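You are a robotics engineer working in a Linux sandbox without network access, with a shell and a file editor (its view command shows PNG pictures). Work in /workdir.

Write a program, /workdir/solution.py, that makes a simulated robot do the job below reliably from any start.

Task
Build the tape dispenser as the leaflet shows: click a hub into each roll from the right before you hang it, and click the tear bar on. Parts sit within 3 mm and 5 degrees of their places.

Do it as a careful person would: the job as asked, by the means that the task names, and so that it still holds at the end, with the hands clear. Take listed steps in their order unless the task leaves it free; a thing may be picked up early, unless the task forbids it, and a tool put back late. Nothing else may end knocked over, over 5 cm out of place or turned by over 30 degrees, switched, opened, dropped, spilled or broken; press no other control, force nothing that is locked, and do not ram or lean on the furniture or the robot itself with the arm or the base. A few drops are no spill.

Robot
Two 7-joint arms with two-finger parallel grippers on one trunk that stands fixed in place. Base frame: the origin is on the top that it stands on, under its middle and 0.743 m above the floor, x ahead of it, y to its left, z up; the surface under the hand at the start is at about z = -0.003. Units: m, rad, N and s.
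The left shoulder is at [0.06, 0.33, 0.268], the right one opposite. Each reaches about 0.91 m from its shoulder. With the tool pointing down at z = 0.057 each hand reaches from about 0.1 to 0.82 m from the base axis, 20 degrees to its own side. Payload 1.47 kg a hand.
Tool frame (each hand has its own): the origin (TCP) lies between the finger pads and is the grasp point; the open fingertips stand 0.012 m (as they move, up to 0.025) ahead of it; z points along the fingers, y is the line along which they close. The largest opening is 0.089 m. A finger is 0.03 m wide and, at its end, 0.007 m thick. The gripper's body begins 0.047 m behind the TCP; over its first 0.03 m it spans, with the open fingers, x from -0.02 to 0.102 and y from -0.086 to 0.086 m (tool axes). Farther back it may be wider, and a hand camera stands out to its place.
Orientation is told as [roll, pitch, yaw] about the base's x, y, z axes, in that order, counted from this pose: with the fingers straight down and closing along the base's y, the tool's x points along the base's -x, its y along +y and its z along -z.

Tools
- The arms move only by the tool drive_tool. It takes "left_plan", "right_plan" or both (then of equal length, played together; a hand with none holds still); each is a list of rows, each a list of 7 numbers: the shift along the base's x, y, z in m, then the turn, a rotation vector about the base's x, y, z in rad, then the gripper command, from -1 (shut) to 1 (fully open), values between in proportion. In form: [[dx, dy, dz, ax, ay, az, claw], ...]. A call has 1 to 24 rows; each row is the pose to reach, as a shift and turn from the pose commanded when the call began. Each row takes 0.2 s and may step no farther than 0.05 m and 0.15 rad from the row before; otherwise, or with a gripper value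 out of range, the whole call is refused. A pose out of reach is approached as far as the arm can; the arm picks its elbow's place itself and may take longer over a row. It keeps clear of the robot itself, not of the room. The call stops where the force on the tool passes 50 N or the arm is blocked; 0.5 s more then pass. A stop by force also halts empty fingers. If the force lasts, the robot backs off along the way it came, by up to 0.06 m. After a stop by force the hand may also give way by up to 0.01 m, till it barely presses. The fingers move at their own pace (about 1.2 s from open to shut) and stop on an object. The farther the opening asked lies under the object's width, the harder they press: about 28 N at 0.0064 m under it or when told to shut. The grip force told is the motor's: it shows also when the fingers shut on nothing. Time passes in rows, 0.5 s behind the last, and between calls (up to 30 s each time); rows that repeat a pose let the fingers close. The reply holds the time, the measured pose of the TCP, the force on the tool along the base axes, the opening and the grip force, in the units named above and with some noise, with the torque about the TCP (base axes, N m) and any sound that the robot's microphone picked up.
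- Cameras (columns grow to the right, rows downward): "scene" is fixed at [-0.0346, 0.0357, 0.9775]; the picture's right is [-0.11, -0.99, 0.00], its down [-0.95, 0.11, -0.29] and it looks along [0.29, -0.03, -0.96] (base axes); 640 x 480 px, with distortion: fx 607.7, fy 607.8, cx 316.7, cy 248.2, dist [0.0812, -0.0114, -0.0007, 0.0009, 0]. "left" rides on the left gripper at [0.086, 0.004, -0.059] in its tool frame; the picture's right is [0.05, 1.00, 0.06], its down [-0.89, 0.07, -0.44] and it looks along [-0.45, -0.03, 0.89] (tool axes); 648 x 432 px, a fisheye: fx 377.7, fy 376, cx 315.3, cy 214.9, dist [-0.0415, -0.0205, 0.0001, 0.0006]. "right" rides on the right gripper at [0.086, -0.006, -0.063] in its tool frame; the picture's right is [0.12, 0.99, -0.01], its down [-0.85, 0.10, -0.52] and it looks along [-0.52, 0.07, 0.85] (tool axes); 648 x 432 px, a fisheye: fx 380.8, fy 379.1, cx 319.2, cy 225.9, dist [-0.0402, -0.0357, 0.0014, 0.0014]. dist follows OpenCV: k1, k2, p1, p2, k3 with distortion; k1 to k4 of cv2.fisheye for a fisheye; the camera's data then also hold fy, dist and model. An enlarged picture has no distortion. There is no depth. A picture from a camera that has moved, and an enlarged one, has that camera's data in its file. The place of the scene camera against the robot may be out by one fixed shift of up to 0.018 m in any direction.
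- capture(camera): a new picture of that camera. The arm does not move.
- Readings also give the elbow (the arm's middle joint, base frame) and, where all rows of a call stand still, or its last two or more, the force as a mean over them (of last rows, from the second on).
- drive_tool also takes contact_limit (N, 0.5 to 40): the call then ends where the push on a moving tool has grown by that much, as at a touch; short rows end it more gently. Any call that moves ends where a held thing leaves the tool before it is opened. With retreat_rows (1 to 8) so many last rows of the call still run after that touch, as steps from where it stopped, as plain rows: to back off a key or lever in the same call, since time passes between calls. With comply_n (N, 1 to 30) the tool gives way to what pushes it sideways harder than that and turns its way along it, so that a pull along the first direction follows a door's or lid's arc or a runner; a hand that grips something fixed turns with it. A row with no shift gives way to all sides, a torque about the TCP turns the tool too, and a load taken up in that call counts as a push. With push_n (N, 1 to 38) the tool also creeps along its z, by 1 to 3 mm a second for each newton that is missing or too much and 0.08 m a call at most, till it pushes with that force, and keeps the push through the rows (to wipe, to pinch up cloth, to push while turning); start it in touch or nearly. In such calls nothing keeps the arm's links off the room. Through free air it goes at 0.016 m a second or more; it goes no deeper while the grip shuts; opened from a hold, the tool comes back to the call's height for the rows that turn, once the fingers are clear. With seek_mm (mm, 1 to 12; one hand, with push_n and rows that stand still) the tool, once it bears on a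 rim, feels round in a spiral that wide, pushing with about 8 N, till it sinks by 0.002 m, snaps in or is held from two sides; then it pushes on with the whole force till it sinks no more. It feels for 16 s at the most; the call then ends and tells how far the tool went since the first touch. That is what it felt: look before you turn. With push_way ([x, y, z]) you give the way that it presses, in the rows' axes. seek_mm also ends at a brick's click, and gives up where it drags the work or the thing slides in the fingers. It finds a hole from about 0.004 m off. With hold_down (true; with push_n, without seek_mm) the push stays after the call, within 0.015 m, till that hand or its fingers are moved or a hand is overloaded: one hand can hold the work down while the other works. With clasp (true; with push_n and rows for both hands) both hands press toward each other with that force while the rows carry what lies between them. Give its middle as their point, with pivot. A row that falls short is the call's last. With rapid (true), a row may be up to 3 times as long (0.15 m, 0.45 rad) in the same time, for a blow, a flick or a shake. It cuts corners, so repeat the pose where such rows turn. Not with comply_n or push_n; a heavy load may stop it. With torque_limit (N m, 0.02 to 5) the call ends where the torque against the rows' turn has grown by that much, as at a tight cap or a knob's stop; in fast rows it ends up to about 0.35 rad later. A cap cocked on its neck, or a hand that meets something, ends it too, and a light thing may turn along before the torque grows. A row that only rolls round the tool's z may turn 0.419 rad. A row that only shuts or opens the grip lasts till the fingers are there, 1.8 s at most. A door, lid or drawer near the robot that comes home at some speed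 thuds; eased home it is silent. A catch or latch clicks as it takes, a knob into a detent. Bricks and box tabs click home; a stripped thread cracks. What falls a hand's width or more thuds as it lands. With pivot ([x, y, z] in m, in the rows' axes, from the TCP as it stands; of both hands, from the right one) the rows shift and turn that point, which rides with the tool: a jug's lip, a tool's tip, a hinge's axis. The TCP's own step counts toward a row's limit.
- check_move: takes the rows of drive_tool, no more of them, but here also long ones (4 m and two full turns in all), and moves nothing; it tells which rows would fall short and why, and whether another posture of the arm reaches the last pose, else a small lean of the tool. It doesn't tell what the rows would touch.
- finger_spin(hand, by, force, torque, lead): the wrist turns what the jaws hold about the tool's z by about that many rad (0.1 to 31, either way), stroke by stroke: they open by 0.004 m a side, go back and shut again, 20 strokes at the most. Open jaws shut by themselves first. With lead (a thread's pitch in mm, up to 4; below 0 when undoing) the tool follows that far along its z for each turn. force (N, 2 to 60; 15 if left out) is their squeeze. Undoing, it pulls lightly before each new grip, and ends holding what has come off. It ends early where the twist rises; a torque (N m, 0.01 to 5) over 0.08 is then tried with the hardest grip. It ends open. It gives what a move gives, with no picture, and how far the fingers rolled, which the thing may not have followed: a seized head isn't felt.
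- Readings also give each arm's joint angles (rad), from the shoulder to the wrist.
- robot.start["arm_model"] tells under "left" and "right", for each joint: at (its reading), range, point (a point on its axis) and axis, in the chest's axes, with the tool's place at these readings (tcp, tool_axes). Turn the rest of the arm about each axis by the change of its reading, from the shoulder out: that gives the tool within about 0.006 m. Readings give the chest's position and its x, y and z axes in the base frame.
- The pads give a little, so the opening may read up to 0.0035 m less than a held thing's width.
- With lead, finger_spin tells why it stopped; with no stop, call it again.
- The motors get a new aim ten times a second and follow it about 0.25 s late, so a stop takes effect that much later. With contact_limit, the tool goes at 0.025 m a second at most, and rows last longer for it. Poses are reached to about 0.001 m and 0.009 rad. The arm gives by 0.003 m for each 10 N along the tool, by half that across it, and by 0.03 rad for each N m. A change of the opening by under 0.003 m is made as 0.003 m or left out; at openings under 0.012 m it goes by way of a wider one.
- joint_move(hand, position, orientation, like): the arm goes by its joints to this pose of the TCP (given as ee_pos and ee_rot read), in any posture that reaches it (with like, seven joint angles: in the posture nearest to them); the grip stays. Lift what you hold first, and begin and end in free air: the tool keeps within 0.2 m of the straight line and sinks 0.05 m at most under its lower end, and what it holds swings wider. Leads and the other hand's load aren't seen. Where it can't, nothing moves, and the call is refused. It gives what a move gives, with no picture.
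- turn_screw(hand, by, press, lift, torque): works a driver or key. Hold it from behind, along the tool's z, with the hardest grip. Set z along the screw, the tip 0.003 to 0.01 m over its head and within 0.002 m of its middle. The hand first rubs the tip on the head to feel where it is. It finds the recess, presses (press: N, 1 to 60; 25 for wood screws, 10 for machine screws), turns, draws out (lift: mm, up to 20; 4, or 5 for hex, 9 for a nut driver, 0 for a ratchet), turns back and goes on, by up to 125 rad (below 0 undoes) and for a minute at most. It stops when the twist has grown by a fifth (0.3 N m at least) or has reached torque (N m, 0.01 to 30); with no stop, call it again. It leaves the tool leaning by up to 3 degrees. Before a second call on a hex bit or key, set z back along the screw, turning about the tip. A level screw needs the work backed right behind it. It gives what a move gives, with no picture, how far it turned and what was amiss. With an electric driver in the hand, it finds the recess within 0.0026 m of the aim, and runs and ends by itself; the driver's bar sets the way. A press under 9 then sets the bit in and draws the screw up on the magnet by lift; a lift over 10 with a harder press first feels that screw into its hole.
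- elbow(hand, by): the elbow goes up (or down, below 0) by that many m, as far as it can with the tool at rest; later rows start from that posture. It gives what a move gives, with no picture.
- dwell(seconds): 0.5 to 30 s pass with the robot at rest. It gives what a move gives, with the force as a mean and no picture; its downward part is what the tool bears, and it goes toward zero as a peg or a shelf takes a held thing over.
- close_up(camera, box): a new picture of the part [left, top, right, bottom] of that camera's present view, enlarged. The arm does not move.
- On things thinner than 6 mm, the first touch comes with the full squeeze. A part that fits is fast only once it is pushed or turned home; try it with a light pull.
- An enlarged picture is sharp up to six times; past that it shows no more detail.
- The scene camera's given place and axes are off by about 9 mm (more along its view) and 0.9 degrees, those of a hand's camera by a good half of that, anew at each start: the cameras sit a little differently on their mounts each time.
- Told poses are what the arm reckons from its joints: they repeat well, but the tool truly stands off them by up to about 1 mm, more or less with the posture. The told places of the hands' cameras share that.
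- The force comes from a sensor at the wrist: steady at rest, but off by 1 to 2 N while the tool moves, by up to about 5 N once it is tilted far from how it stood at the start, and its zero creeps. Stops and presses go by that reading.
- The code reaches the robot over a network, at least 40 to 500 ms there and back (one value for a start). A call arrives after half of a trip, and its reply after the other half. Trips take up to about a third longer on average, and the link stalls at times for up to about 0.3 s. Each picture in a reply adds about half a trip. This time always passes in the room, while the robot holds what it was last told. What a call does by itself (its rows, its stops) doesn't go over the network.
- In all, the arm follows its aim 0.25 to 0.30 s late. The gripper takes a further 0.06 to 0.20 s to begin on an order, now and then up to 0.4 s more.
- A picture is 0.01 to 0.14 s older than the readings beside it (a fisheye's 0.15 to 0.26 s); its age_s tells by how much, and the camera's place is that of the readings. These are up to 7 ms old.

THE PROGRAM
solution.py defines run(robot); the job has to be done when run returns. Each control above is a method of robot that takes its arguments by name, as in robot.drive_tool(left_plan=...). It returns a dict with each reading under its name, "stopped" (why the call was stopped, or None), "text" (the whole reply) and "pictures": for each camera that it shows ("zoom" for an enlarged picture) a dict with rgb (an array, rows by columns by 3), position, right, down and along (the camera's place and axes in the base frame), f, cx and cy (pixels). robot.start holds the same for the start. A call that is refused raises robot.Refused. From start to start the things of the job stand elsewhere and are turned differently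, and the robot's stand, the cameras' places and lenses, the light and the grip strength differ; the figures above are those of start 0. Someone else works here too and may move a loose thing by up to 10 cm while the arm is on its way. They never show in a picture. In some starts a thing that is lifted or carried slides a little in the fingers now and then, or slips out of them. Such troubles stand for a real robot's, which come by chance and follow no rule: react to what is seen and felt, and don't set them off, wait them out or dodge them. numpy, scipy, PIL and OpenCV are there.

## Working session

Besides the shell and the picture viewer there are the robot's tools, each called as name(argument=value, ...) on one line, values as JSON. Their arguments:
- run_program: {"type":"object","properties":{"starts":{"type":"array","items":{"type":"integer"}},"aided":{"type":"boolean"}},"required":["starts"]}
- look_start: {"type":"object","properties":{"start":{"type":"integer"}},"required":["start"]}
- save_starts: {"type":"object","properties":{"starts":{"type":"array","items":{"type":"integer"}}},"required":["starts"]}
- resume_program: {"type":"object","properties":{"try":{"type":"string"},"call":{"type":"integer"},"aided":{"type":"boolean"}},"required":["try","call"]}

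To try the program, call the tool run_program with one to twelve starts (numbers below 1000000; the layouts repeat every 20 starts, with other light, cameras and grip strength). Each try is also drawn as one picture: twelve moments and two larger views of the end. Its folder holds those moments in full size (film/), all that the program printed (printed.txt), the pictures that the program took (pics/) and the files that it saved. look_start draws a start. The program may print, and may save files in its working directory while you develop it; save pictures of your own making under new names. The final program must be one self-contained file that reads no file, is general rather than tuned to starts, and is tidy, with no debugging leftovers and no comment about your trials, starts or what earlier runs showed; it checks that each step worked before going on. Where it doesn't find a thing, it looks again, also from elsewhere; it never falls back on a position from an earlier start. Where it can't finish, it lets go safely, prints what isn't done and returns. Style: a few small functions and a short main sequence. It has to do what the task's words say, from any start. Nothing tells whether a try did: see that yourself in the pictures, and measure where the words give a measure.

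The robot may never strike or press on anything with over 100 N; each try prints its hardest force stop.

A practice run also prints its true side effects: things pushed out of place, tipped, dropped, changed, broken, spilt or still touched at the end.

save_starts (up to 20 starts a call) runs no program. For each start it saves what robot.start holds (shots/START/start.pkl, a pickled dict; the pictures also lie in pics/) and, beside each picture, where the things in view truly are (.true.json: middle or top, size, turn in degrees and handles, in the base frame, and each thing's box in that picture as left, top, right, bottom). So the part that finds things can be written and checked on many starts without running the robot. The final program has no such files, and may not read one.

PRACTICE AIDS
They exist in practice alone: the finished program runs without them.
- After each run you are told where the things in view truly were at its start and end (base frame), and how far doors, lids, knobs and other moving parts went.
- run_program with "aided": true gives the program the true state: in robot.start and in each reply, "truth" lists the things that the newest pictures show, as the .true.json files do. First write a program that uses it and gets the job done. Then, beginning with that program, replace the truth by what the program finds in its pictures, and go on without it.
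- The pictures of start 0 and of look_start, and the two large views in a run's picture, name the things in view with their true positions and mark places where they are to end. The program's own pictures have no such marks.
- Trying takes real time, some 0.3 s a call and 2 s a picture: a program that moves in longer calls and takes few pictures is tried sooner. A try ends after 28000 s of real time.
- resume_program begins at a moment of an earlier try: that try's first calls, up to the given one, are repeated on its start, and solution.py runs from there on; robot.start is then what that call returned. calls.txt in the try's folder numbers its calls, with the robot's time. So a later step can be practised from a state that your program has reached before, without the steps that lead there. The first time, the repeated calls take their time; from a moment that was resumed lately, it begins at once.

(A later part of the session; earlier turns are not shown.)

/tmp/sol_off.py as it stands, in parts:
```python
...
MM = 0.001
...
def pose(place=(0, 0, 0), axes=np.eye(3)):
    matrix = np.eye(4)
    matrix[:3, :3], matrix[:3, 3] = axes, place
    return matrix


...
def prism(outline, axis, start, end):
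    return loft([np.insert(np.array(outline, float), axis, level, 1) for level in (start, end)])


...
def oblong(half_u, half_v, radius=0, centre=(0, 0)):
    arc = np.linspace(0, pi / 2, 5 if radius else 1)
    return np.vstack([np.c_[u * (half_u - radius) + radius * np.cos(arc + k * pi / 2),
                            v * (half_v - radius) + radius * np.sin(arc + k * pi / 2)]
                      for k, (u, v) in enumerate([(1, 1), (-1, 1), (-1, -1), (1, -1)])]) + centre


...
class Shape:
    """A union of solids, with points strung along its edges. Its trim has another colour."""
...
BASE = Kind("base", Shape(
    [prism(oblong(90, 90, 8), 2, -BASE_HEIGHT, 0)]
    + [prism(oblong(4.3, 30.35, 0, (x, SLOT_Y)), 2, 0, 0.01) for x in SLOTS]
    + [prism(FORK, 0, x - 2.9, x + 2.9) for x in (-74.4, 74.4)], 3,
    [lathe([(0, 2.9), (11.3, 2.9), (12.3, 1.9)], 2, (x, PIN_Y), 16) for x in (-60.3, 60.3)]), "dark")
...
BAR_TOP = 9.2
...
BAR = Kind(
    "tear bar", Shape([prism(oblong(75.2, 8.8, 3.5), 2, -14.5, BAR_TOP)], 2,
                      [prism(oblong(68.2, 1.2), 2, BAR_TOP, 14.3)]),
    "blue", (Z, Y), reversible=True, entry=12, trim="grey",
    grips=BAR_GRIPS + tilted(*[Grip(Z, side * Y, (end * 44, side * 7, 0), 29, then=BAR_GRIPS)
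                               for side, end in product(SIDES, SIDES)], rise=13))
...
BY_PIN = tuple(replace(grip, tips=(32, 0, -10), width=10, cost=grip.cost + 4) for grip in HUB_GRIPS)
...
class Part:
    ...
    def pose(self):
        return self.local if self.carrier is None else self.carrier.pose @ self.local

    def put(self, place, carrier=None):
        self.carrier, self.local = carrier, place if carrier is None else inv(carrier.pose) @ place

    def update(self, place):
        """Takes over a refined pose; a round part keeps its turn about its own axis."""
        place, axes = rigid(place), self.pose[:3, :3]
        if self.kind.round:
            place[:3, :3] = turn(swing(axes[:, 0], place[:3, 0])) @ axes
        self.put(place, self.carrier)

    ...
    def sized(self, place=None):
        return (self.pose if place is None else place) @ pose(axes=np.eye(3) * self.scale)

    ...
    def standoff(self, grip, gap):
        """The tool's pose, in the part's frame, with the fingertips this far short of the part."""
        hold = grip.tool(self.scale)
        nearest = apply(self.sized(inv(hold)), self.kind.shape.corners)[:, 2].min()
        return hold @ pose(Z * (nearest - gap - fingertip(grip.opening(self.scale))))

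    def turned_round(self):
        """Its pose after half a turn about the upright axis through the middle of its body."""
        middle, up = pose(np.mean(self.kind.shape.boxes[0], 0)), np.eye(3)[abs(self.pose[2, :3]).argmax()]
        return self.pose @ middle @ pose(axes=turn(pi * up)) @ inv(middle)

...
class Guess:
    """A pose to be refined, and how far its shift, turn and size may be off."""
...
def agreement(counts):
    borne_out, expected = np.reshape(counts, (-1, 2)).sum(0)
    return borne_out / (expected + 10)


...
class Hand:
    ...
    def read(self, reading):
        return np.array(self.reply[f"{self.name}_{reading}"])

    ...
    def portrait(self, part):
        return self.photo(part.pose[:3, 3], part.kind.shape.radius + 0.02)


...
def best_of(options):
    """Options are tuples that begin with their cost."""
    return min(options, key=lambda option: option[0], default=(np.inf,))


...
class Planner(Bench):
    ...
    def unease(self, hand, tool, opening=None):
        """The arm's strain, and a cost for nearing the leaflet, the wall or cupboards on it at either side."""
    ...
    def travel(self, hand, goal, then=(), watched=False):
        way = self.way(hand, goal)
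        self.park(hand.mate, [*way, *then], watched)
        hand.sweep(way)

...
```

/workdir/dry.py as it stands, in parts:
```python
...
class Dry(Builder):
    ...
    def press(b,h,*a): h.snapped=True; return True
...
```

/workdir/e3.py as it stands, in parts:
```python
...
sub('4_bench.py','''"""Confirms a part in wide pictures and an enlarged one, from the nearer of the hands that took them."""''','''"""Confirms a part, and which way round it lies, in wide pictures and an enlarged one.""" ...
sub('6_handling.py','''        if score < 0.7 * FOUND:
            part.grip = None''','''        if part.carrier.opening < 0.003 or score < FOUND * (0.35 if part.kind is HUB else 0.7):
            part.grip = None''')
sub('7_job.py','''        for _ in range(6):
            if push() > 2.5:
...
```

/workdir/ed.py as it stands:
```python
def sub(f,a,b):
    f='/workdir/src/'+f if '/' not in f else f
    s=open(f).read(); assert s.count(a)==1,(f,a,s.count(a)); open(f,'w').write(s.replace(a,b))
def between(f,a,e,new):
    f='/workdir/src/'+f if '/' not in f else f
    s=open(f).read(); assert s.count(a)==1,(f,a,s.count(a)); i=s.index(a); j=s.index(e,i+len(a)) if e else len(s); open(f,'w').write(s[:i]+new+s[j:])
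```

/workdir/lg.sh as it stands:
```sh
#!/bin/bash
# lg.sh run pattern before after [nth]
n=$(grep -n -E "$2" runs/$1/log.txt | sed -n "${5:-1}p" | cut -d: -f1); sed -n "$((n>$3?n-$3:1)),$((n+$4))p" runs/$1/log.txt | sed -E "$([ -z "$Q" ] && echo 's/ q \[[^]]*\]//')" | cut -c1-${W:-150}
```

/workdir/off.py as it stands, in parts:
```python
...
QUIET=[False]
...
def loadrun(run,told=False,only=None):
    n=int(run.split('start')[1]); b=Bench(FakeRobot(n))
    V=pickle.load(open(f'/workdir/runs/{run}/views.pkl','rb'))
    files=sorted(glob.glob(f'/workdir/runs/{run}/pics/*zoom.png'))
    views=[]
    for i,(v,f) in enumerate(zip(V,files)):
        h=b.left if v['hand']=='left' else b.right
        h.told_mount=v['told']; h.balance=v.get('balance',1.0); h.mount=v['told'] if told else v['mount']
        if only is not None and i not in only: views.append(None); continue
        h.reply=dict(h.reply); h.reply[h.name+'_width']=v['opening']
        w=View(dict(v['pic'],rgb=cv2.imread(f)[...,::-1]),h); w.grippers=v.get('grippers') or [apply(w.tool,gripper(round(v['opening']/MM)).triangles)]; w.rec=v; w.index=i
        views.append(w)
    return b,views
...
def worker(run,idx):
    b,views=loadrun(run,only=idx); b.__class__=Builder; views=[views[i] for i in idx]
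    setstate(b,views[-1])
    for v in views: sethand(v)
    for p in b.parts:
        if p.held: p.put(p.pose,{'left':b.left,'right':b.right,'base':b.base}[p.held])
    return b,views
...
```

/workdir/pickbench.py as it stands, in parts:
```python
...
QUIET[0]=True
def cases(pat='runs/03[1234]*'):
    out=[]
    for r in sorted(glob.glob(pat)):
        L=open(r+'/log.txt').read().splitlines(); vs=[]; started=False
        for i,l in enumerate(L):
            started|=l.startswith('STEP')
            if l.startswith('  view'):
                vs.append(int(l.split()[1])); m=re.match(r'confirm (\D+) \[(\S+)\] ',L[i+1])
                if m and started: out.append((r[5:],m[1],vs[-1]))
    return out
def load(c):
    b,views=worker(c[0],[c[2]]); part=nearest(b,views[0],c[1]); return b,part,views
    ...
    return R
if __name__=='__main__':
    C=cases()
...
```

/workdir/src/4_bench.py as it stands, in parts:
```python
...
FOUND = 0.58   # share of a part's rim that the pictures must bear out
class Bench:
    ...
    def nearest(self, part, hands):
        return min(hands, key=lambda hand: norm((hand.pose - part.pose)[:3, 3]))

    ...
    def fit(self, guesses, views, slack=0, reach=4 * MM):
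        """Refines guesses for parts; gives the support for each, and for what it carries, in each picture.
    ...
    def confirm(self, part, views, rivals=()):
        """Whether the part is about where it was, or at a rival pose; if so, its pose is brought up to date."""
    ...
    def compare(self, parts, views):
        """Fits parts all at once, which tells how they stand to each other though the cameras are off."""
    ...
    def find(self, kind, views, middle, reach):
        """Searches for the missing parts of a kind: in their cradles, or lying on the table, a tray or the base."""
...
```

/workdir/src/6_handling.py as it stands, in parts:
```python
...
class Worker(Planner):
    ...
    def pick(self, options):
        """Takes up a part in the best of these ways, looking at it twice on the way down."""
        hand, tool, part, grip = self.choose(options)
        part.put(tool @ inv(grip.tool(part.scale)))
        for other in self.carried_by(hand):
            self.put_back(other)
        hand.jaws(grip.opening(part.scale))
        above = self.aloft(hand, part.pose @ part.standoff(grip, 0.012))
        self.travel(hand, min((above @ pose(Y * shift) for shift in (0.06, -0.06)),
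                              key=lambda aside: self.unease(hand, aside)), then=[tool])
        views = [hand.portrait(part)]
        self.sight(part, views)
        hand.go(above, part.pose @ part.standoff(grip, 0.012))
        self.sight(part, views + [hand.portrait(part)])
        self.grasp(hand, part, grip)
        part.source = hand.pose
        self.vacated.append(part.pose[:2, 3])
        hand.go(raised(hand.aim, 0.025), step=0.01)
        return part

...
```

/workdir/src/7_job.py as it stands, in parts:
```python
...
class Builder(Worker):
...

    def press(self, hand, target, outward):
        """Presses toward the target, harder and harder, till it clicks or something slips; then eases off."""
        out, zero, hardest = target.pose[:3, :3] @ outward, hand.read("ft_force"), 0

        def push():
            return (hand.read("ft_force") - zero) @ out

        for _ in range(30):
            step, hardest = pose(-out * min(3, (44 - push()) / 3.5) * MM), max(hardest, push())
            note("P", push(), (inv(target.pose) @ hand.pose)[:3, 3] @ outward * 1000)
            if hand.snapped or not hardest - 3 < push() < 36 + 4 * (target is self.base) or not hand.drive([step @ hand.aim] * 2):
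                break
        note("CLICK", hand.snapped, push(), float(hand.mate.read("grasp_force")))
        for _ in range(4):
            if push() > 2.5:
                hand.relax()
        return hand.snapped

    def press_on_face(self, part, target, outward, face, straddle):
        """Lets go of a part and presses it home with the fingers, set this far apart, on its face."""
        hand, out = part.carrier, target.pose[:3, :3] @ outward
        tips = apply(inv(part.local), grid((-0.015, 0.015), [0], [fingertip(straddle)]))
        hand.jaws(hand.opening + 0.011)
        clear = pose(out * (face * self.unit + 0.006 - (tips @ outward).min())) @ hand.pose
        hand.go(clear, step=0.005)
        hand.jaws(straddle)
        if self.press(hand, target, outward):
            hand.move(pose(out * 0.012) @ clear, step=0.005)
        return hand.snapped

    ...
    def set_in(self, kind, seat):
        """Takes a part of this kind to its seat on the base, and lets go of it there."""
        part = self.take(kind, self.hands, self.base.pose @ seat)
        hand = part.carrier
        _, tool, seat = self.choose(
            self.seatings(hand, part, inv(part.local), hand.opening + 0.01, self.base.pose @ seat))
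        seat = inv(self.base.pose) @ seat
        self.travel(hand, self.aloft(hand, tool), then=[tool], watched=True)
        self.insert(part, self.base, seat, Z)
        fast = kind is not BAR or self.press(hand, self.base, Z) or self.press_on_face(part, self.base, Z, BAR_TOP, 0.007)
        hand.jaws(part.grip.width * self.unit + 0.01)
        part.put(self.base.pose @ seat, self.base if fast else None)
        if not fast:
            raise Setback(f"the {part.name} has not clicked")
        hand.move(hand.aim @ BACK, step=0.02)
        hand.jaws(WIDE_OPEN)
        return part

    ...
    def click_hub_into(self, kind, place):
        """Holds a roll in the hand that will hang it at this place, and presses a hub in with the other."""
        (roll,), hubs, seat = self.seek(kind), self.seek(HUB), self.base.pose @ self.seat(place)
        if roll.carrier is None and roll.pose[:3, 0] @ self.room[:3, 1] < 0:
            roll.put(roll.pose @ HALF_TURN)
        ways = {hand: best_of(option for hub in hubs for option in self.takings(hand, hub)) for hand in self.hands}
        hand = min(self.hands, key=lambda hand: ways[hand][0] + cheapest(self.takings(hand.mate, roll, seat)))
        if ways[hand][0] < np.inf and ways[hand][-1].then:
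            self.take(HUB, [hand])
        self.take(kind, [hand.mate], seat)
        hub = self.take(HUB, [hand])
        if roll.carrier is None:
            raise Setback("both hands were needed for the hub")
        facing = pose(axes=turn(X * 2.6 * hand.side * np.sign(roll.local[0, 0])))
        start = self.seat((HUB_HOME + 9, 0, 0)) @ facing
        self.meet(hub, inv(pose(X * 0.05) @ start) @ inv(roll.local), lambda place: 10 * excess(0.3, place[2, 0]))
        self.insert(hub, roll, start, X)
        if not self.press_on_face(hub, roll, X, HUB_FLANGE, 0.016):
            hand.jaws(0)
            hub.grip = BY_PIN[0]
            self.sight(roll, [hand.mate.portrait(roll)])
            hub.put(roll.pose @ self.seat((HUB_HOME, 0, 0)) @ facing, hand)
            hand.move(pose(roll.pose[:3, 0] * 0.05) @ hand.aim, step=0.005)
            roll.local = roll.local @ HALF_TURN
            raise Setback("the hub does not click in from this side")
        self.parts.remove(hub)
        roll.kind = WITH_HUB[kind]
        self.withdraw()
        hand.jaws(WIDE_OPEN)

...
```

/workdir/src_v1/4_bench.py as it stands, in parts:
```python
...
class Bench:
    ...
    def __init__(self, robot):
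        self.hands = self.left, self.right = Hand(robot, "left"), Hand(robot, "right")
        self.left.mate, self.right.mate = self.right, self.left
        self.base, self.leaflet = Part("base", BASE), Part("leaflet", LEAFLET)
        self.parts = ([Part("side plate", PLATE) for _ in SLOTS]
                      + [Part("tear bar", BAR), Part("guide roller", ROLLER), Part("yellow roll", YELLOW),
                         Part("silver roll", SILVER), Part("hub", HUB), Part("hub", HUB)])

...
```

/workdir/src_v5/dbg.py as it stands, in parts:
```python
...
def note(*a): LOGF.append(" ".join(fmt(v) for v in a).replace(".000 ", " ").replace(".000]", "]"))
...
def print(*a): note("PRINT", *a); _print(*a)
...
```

View /workdir/v/a.png

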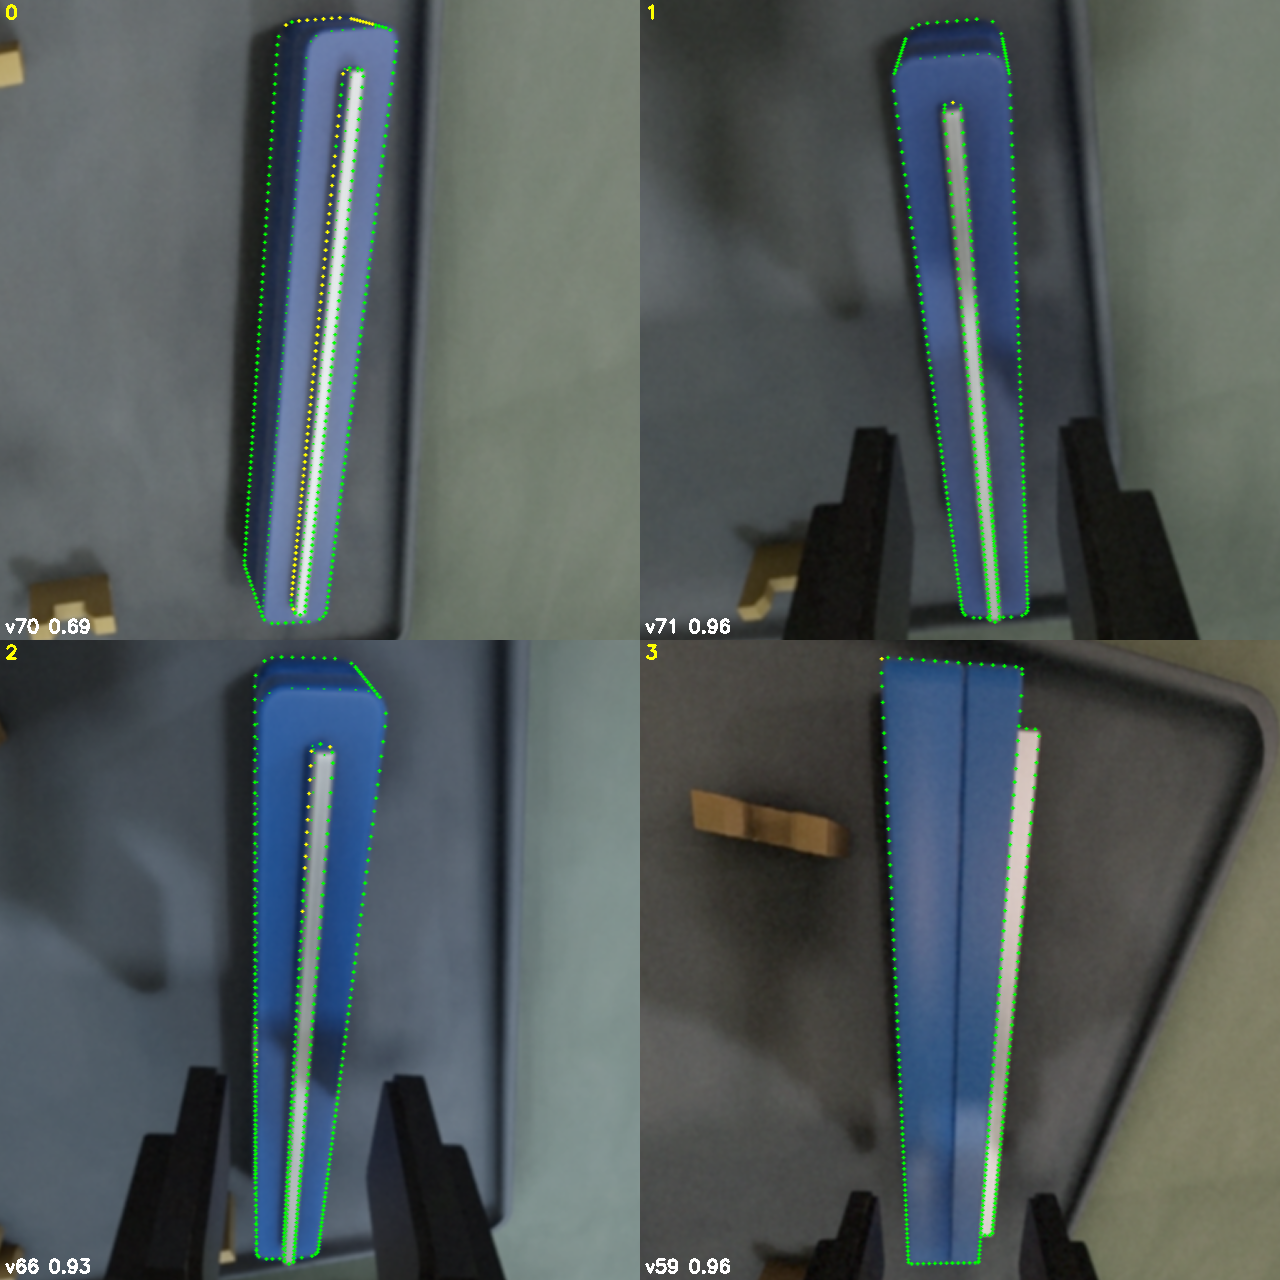

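```bash
cd /workdir && cat > e6.py <<'EOF'
from ed import *
between('4_bench.py','    def confirm(self','    def compare(','''    def confirm(self, part, views, rivals=()):
        """Whether the last picture shows the part about where it was, or at a rival pose.
        If so, its pose is brought up to date."""
        best, score, place = 0, 0, None
        for count, trial in enumerate([part.pose, *rivals, *[pose(0.005 * way) @ part.pose for way in (X, Y, -X, -Y)]]):
            if count <= len(rivals) or score < 1.25 * FOUND:
                guess = self.guess(part, trial)
                counts = sum(self.fit({part: guess}, views, reach=5 * MM).values())
                note("confirm", part.name, [agreement(c) for c in counts], counts[:, 1], guess.change * 1000)
                last = agreement(counts[-1] if counts[-1, 1] > 60 else counts)
                if last + agreement(counts) > best + 0.05:
                    best, score, place = last + agreement(counts), last, guess.pose()
        if score > 0.9 * FOUND:
            part.update(place)
        return score > 0.9 * FOUND

    def scrutinise(self, part, views, rivals=()):
        """Confirms a part, and which way round it lies, in wide pictures and an enlarged one."""
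        hand = self.nearest(part, [view.hand for view in views])
        return self.confirm(part, views + [hand.portrait(part)], [*rivals, part.turned_round()])

''')
EOF
python3 e6.py; cat > findbench.py <<'EOF'
from off import *
import re
from multiprocessing import Pool
QUIET[0]=True
def cases(name,pat='runs/03[1234]*'):
    out=[]
    for r in sorted(glob.glob(pat)):
        V=pickle.load(open(r+'/views.pkl','rb')); L=open(r+'/log.txt').read().splitlines(); vs=[]; started=False
        for l in L:
            started|=l.startswith('STEP')
            if l.startswith('  view'): vs.append(int(l.split()[1]))
            if l.startswith('found '+name) and vs[-1]+1<len(V):
                wide=[v for v in vs[:-1] if V[v]['pic']['f']<420]
                if started or abs(float(l.split()[-1][:-1]))<.5: out.append((r[5:],wide[-2:] if started else list(range(8)),vs[-1],name))
    return out
def one(c):
    run,wide,por,name=c
    b,views=worker(run,wide+[por]); part=nearest(b,views[-1],name); place=part.pose[:3,3]; part.put(None)
    for p in b.parts:
        if p.pose is None and p is not part: p.kind=BASE
    b.scrutinise=lambda part,v,rivals=(): b.confirm(part,views,[*rivals,part.turned_round()])
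    b.find(part.kind,views[:-1],place,(0.07,0.07))
    if part.pose is None: return 0,0,0,0*X
    c=b.fit({part:Guess(part.sized(),0,0)},views,reach=1.5*MM)[part]
    return agreement(c),agreement(c[-1]),(part.pose[2,3]-b.table)/MM,part.pose[:3,2]
def go(C):
    with Pool(2) as p: return p.map(one,C)
if __name__=='__main__':
    C=cases('tear bar'); R=[go(C)]
    body,blade=prism(oblong(75.2, 8.8, 3.5), 2, -14.5, BAR_TOP),prism(oblong(68.2, 1.2), 2, BAR_TOP, 14.3)
    BAR.shape=Shape([body,prism(oblong(75.2,8.8,3.5),2,-0.3,-0.29)],2,[blade]); R.append(go(C))
    for c,*rs in zip(C,*R): print(c[0],c[2],*[f'| {a:.2f} {b:.2f} z{z:.0f} {u.round(2)}' for a,b,z,u in rs])
EOF
time python3 findbench.py
```

```text
031_start32 12 | 0.88 0.95 z16 [-0.94 -0.35 -0.01] | 0.82 0.89 z17 [-0.93 -0.35 -0.06]
031_start34 81 | 0.84 0.84 z32 [0.01 0.01 1.  ] | 0.85 0.80 z32 [0.01 0.01 1.  ]
031_start34 88 | 0.77 0.86 z33 [0.01 0.   1.  ] | 0.82 0.89 z33 [ 0.01 -0.    1.  ]
032_start36 62 | 0.49 0.66 z15 [0. 0. 1.] | 0.46 0.56 z12 [-0.99  0.02  0.1 ]
032_start39 12 | 0.86 0.94 z16 [-1.    0.04 -0.02] | 0.76 0.78 z18 [-1.    0.04 -0.06]
033_start102 12 | 0.89 0.96 z16 [ 0.99 -0.14  0.01] | 0.90 0.97 z15 [ 0.99 -0.14 -0.  ]
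033_start102 62 | 0.62 0.73 z35 [ 0.13 -0.98  0.12] | 0.66 0.83 z35 [ 0.13 -0.99  0.09]
033_start102 66 | 0.86 0.65 z45 [ 0.16 -0.99  0.05] | 0.93 0.89 z48 [ 0.19 -0.98 -0.03]
033_start105 71 | 0.88 0.95 z34 [-0.   -0.01  1.  ] | 0.80 0.88 z33 [-0.14 -0.04  0.99]
033_start107 12 | 0.83 0.96 z17 [-0.92  0.4  -0.02] | 0.81 0.97 z17 [-0.92  0.4  -0.05]
033_start107 74 | 0.94 0.96 z17 [-0.92  0.4   0.02] | 0.87 0.97 z17 [-0.92  0.4  -0.03]
034_start101 69 | 0.92 0.97 z17 [-0.01  0.01  1.  ] | 0.91 0.96 z16 [-0.02  0.01  1.  ]
034_start103 151 | 0.55 0.76 z17 [-0.01 -0.01  1.  ] | 0.58 0.66 z37 [ 0.34 -0.16  0.93]
034_start103 306 | 0.65 0.58 z20 [0. 0. 1.] | 0.00 0.00 z0 [0. 0. 0.]
034_start112 12 | 0.87 0.94 z14 [-0.94 -0.35 -0.01] | 0.77 0.81 z20 [-0.93 -0.35 -0.09]
034_start112 67 | 0.76 0.95 z15 [-0.94 -0.35 -0.01] | 0.69 0.96 z16 [-0.94 -0.35 -0.03]
034_start112 72 | 0.89 0.93 z12 [-0.94 -0.35  0.04] | 0.79 0.86 z15 [-0.94 -0.35 -0.06]
034_start112 82 | 0.64 0.66 z54 [0.2  0.07 0.98] | 0.65 0.66 z54 [0.21 0.08 0.97]
034_start112 90 | 0.51 0.58 z33 [ 0.09 -0.17  0.98] | 0.50 0.58 z36 [-0.05 -0.14  0.99]
034_start112 130 | 0.44 0.65 z37 [-0.1  -0.11  0.99] | 0.58 0.73 z25 [-0.09 -0.91 -0.39]
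034_start112 134 | 0.64 0.61 z28 [-0.01 -0.99 -0.16] | 0.48 0.58 z48 [ 0.19 -0.36  0.91]
034_start112 139 | 0.62 0.66 z26 [ 0.04 -0.99  0.09] | 0.65 0.69 z54 [0.22 0.09 0.97]
034_start112 146 | 0.62 0.60 z25 [-0.02 -0.98 -0.2 ] | 0.45 0.56 z37 [ 0.09 -0.07  0.99]
034_start112 186 | 0.52 0.55 z33 [ 0.02 -1.   -0.02] | 0.00 0.00 z0 [0. 0. 0.]
real	1m8.448s
user	2m7.441s
sys	0m3.613s
```

```bash
cd /workdir && W=135 ./lg.sh 034_start112 "PRINT.*62 N" 11 0 1 | grep -v KEYS;  W=135 ./lg.sh 034_start112 "PRINT.*53 N" 10 0 1| grep -v KEYS; echo; grep -B3 "PRINT.*out of reach" runs/034_start109/log.txt | grep -v -E "^--|PRINT|confirm|view" | sed -E 's/ F \[[^]]*\]//' | cut -c1-260 | head -14
```

```text
fits hub [0.299 0.277 0.35 0.326 0.342 0.338 0.239 0.302]
chose 19 right [0.404 -0.035 0.055] [0.098 0.218 -0] 3.11
  #433 r 876.6 [440.2 -9.5 296.2] [0.166 0.029 2.43] F [-0.4, 0.1, -0.3] w 40.5 
  #434 r 879.5 [408 -97 154.4] [-0.092 -0.221 3.12] F [-0.4, 0.4, -0.2] w 40.5 
  view 147 right
confirm tear bar [0.685] [131] [-0.965 -2.11 1.1 29.4 -4.9 -6.52]
confirm tear bar [0.496] [129] [1.02 -2.42 1.14 30.1 -3.37 -6.33]
confirm tear bar [0.412] [178] [-1.26 -1.92 3.38 -36.3 153.3 44.9]
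confirm tear bar [0.758] [143] [-1.69 -0.953 -0.537 220.2 211.6 44.7]
  #436 r 881.8 [414.7 -44.3 80.3] [-0.306 -0.403 -3.06] F [-0.6, -0.2, 0.1] w 40.5  stops so far: 1, the hardest at 62 N stopped in row
PRINT Setback: the right hand did not arrive: stopped in row 6 (right hand): the force on the tool passed its limit at 62 N (the readin
  #518 r 1028.6 [404.2 -35.2 71.7] [-0.016 -0.183 -3.13] F [-2.0, -2.0, 10.1] w 42.4  stops so far: 1, the hardest at 62 N
  view 188 right
confirm tear bar [0.56 0.447] [93 119] [-1.62 -0.321 -2.36 65.8 19.5 -8.36]
confirm tear bar [0.609 0.531] [94 89] [-2.46 -0.265 -4.7 102.1 23.1 -16.2]
confirm tear bar [0.328 0.576] [147 164] [1.93 -1.07 2.04 -157 17.4 35.7]
confirm tear bar [0.547 0.51] [94 101] [0.526 -0.218 -1.96 100.5 21 -15.4]
confirm tear bar [0.319 0.307] [83 102] [-0.075 1.9 0.106 79.2 -55.5 -41.5]
  #520 r 1030.7 [411.9 -30.8 70.5] [0.126 -0.197 -3.14] F [0.8, -17.2, 22.2] w 40.7  stops so far: 1, the hardest at 62 N
  #521 r 1032 [411.8 -28.6 69.6] [0.121 -0.197 -3.14] F [-0.7, 0.4, 0.6] w 42  stops so far: 2, the hardest at 62 N stopped in row 3 (r
PRINT Setback: the right hand did not arrive: stopped in row 3 (right hand): the force on the tool passed its limit at 53 N (the readin

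  #267 elbow left [0.032 0.242 0.551]
KEYS {'left hand out of reach, approached as far as the arm can': 'row 1 (row 1: the arm would meet the other arm; short by 0.01 m and 0.017 rad)'}
  #268 l 549.2 [143.7 -162.8 150.7] [0 -0.021 -2.1] w 50.8 q [-0.8, -0.3, 2.1, 2.1, 0.3, 0.9, 2.2]  left hand out of reach, approached as far as the arm can: row 1 (row 1: the arm would meet the other arm; short by 0.01 m and 0.017 rad)
chose 6.89 right [0.24 -0.36 0.374] [0.458 0.058 -0] 1.59
  #368 r 746.7 [239.8 -359.8 374] [0.054 -0.454 1.58] w 77.5 q [-0.7, -0.8, 0.0, 2.3, 0.4, 2.0, 0.9] 
  #369 l 748.9 [162.1 -157 171.6] [-0.012 0.007 -2.15] w 50.8 q [-1.2, -0.2, 2.5, 2.0, 0.1, 1.0, 2.3]  left hand out of reach, approached as far as the arm can: row 8 (row 8: the arm would meet the other arm; short by 0.032 m and 0.035 rad)
chose 7.91 right [0.24 -0.36 0.374] [0.458 0.058 -0] 1.59
  #382 r 770.5 [239.7 -359.8 373.9] [0.054 -0.454 1.58] w 77.5 q [-0.7, -0.8, 0.0, 2.3, 0.4, 2.0, 0.9] 
  #383 l 772.8 [145.2 -152.1 165] [0 -0.016 -2.13] w 50.8 q [-1.2, -0.1, 2.6, 2.1, 0.1, 0.9, 2.3]  left hand out of reach, approached as far as the arm can: row 8 (row 8: the arm would meet the other arm; short by 0.024 m and 0.035 rad)
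chose 10.5 right [0.24 -0.29 0.214] [0.627 0.017 -0] 2.18
  #386 r 780 [239.5 -290.3 214.4] [-0.381 -0.508 2.28] w 77.5 q [-0.5, -1.0, -0.0, 2.9, 0.5, 1.6, 0.4] 
  #387 l 781 [125.4 -143.3 166.3] [-0.036 -0.012 -2.13] w 50.8 q [-1.2, -0.1, 2.6, 2.1, 0.1, 1.0, 2.3]  left hand out of reach, approached as far as the arm can: row 2 (row 2: the arm would meet the other arm; short by 0.004 m and 0.0 rad)
  #391 elbow right [-0.102 -0.269 0.51]
  #392 r 791.6 [289.8 -289.7 373.8] [-0.651 0.361 -2.73] w 77.5 q [-0.4, -0.8, -0.1, 2.4, 0.6, 1.8, -0.9] 
```

```bash
cd /workdir && for r in 024_start49 031_start69 034_start109; do echo == $r; awk '/STEP hub/{f=1} f' runs/$r/log.txt | grep -E "^STEP|^chose|PRINT|meet the other" | grep -v KEYS | sed -E 's/ F \[[^]]*\] w [0-9.]+//; s/left hand out of reach.*short/short/; s/PRINT Setback: the left hand did not arrive: out of reach./--/' | cut -c1-125 | grep -v "^--" | head -34; done
```

```text
== 024_start49
STEP hub of the silver roll
chose 1.57 left [0.186 -0.2 0.038] [-0.002 0.002 0] -2.13
chose 20.6 right [0.39 -0.08 0.373] [0.196 0.198 -0] 2.36
chose 2.04 right [0.23 -0.128 0.042] [-0.04 0.424 0] -2.07
chose 0.949 left [0.24 0.29 0.213] [-0.373 0.084 0] -2.27
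chose 2.29 left [0.305 0.249 0.237] [-1.22 0.377 0] 0.156
STEP silver roll
chose 0.036 right [0.247 0.099 0.065] [0.138 -0.229 0] 0.541
chose 1.25 left [0.34 0.29 0.373] [-0.187 0.339 0] -0.948
STEP hub of the yellow roll
chose 2.47 left [0.089 -0.14 0.037] [-0.021 0.013 0] -2.11
chose 10.5 right [0.39 -0.08 0.373] [0.297 0.157 -0] 3.02
chose 6.68 right [0.134 -0.07 0.042] [0.039 0.577 -0] 1.09
chose 1 left [0.29 0.29 0.213] [-0.357 0.187 0] -2.31
chose 1.42 left [0.379 0.186 0.237] [-1.28 -0 0] 2.68
STEP yellow roll
chose 0.029 right [0.175 0.056 0.067] [0.123 -0.206 0] -2.6
chose 1.14 left [0.24 0.29 0.373] [-0.41 -0.036 0] 2.48
PRINT The tape dispenser is built.
chose 1.91 right [0.19 0.06 0.213] [0.196 -0.031 0] -2.41
== 031_start69
STEP hub of the silver roll
chose 2.25 right [0.229 -0.133 0.044] [0.04 0.575 -0] -2.05
chose 1.08 left [0.24 0.29 0.215] [-0.366 0.122 0] -1.62
chose 1.85 left [0.09 -0.141 0.041] [-0.004 0.002 0] -2.11
chose 9.08 right [0.34 -0.08 0.375] [0.15 0.224 -0] 1.66
  #261 l 557.4 [138.9 -169.2 152.1] [-0.002 -0.007 -2.11] q [-1.0, -0.3, 2.3, 2.0, 0.3, 0.9, 2.3]  short by 0.026 m and 0.0 r
chose 1.31 left [0.188 -0.197 0.039] [-0.217 0.132 0] -2.12
chose 10.2 right [0.39 -0.08 0.375] [0.289 0.151 -0] 3.02
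chose 1.5 left [0.403 0.178 0.249] [-1.11 0.709 0] 0.988
chose 21.3 right [0.39 -0.15 0.375] [0.272 0.179 -0] 2.33
STEP silver roll
chose 0.024 right [0.248 0.1 0.068] [0.112 -0.189 0] 0.537
chose 1.27 left [0.34 0.29 0.375] [-0.406 0.121 0] 2.52
STEP hub of the yellow roll
chose 3.78 left [0.138 -0.078 0.087] [0.088 0.151 -0] 2.6
chose 6.97 right [0.39 -0.08 0.375] [0.14 0.293 -0] 1.69
chose 1.48 left [0.36 0.283 0.235] [-1.31 -0 0] 1.57
chose 9.58 right [0.39 -0.08 0.375] [0.418 0.187 -0] -2.55
chose 2.08 left [0.09 -0.14 0.039] [0 -0 0] -2.11
chose 9.76 right [0.39 -0.08 0.375] [0.289 0.151 -0] 3.02
  #385 l 833.5 [143.4 -167.5 152.7] [0 -0.004 -2.13] q [-1.3, -0.2, 2.7, 2.0, 0.1, 0.9, 2.3]  short by 0.004 m and 0.017 rad)
chose 2.33 left [0.09 -0.14 0.039] [0 -0 0] -2.11
chose 7.76 right [0.34 -0.08 0.375] [0.151 0.223 -0] 1.66
  #392 l 845.8 [142.1 -166.2 152.2] [0.002 -0.004 -2.13] q [-1.3, -0.2, 2.7, 2.0, 0.1, 0.9, 2.3]  short by 0.029 m and 0.0 ra
chose 2.37 left [0.097 -0.137 0.038] [-0.042 0.423 0] -2.07
chose 17.3 right [0.39 -0.01 0.375] [0.305 0.204 -0] -2.51
chose 1.42 left [0.381 0.193 0.239] [-1.28 -0 0] 2.76
chose 10.3 right [0.39 -0.08 0.375] [0.187 0.193 -0] 2.36
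STEP yellow roll
chose 0.174 right [0.178 0.058 0.065] [0.001 -0.002 0] -2.6
chose 1.07 left [0.29 0.29 0.215] [-0.362 0.189 0] -2.31
PRINT The tape dispenser is built.
chose 1.94 right [0.19 0.06 0.215] [0.189 -0.041 0] -2.4
== 034_start109
STEP hub of the silver roll
chose 2.24 right [0.229 -0.131 0.043] [0.04 0.575 -0] -2.05
chose 1.97 left [0.24 0.29 0.214] [-0.378 0.117 0] -1.62
chose 1.83 left [0.09 -0.141 0.04] [-0.003 0.002 0] -2.11
chose 9.15 right [0.39 -0.08 0.374] [0.292 0.171 -0] 3.02
  #268 l 549.2 [143.7 -162.8 150.7] [0 -0.021 -2.1] q [-0.8, -0.3, 2.1, 2.1, 0.3, 0.9, 2.2]  short by 0.01 m and 0.017 rad)
chose 1.31 left [0.188 -0.197 0.039] [-0.217 0.132 0] -2.12
chose 9.37 right [0.39 -0.08 0.374] [0.292 0.171 -0] 3.02
PRINT DROP roll [390 -80 374]
PRINT Setback: the right hand did not arrive: the held thing left the tool.
chose 2.05 right [0.34 -0.01 0.294] [-0.133 -0.221 0] -3.08
chose 1.8 left [0.24 0.29 0.214] [-0.387 0.089 0] -2.27
chose 2.13 right [0.39 0.06 0.294] [-0.172 -0.073 0] -2.28
chose 4.5 right [0.355 0.029 0.014] [-0.001 0.005 0] -3.03
chose 0.587 right [0.36 0.052 0.26] [0.786 -0 0] 1.57
chose 1.48 left [0.36 0.283 0.235] [-1.31 0 0] -1.57
chose 2.99 right [0.34 -0.08 0.214] [0.373 0.28 -0] 2.33
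chose 1.56 left [0.188 -0.197 0.039] [-0.217 0.132 0] -2.12
chose 7.55 right [0.39 -0.08 0.374] [0.2 0.21 -0] 2.36
chose 1.79 left [0.305 0.255 0.238] [-1.22 0.377 0] 0.089
chose 14.5 right [0.39 -0.08 0.374] [0.2 0.21 -0] 2.36
PRINT DROP hub [235 -12 194]
PRINT Setback: the left hand did not arrive: the held thing left the tool.
chose 2.07 left [0.29 0.01 0.294] [0.012 0.102 -0] -1.61
chose 11.3 right [0.39 -0.15 0.374] [0.286 0.195 -0] 2.33
chose 2.07 left [0.29 -0.06 0.294] [0.119 0.023 -0] -2.4
chose 24.2 right [0.24 -0.36 0.374] [0.498 -0.042 0] 2.2
chose 2.08 left [0.09 -0.141 0.04] [-0.003 0.002 0] -2.11
chose 6.89 right [0.24 -0.36 0.374] [0.458 0.058 -0] 1.59
  #369 l 748.9 [162.1 -157 171.6] [-0.012 0.007 -2.15] q [-1.2, -0.2, 2.5, 2.0, 0.1, 1.0, 2.3]  short by 0.032 m and 0.035 ra
chose 2.05 left [0.19 -0.13 0.294] [0.027 0.132 -0] -2.4
chose 5.77 right [0.24 -0.36 0.374] [0.458 0.058 -0] 1.59
chose 2.15 left [0.19 0.01 0.294] [-0.205 0.116 0] -2.33
chose 3.07 left [0.09 -0.139 0.039] [0.002 -0.001 0] -2.11
```

```bash
cd /workdir && cat > e7.py <<'EOF'
from ed import *
sub('6_handling.py','''        self.travel(hand, min((above @ pose(Y * shift) for shift in (0.06, -0.06)),
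                              key=lambda aside: self.unease(hand, aside)), then=[tool])
''','''        _, aside = best_of((self.unease(hand, above @ pose(0.06 * way)) + cost, pose(0.06 * way))
                           for cost, way in ((0, Y), (0, -Y), (0.3, X), (0.6, 0 * X)))
        self.travel(hand, above @ aside, then=[tool])
''')
sub('6_handling.py','''        hand.go(above, part.pose @ part.standoff(grip, 0.012))
''','''        hand.go(above)
        hand.go(part.pose @ part.standoff(grip, 0.012), contact_limit=12)
''')
sub('7_job.py','''    def press(self, hand, target, outward):
        """Presses toward the target, harder and harder, till it clicks or something slips; then eases off."""
''','''    def press(self, part, target, outward):
        """Presses a part home, harder and harder, till it clicks or something slips; then eases off."""
        hand, limit = part.carrier, 40 if target is self.base or part.misses > 1 else 36
''')
sub('7_job.py','push() < 36 + 4 * (target is self.base) or','push() < limit or')
sub('7_job.py','if self.press(hand, target, outward):','if self.press(part, target, outward):')
sub('7_job.py','self.press(hand, self.base, Z)','self.press(part, self.base, Z)')
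sub('7_job.py','''            hub.grip = BY_PIN[0]
''','''            hub.grip, hub.misses = BY_PIN[0], hub.misses + 1
''')
EOF
python3 e7.py; timeout 550 python3 dry.py "[1]" "[9,2,7,13]" 2>&1 | tail -5 | cut -c1-200; ./build.sh; cp -r src src_v6
```

```text
   !! hub of the silver roll:Setback: the hub does not click in from this side.
   !! hub of the silver roll:Not done: hub of the silver roll, silver roll, hub of the yellow roll, yellow roll
13/1 rows 3124 36s Lrol80 Rhub43 
   !! hub of the silver roll:Setback: the hub does not click in from this side.
   !! hub of the silver roll:Not done: hub of the silver roll, silver roll, hub of the yellow roll, yellow roll
```

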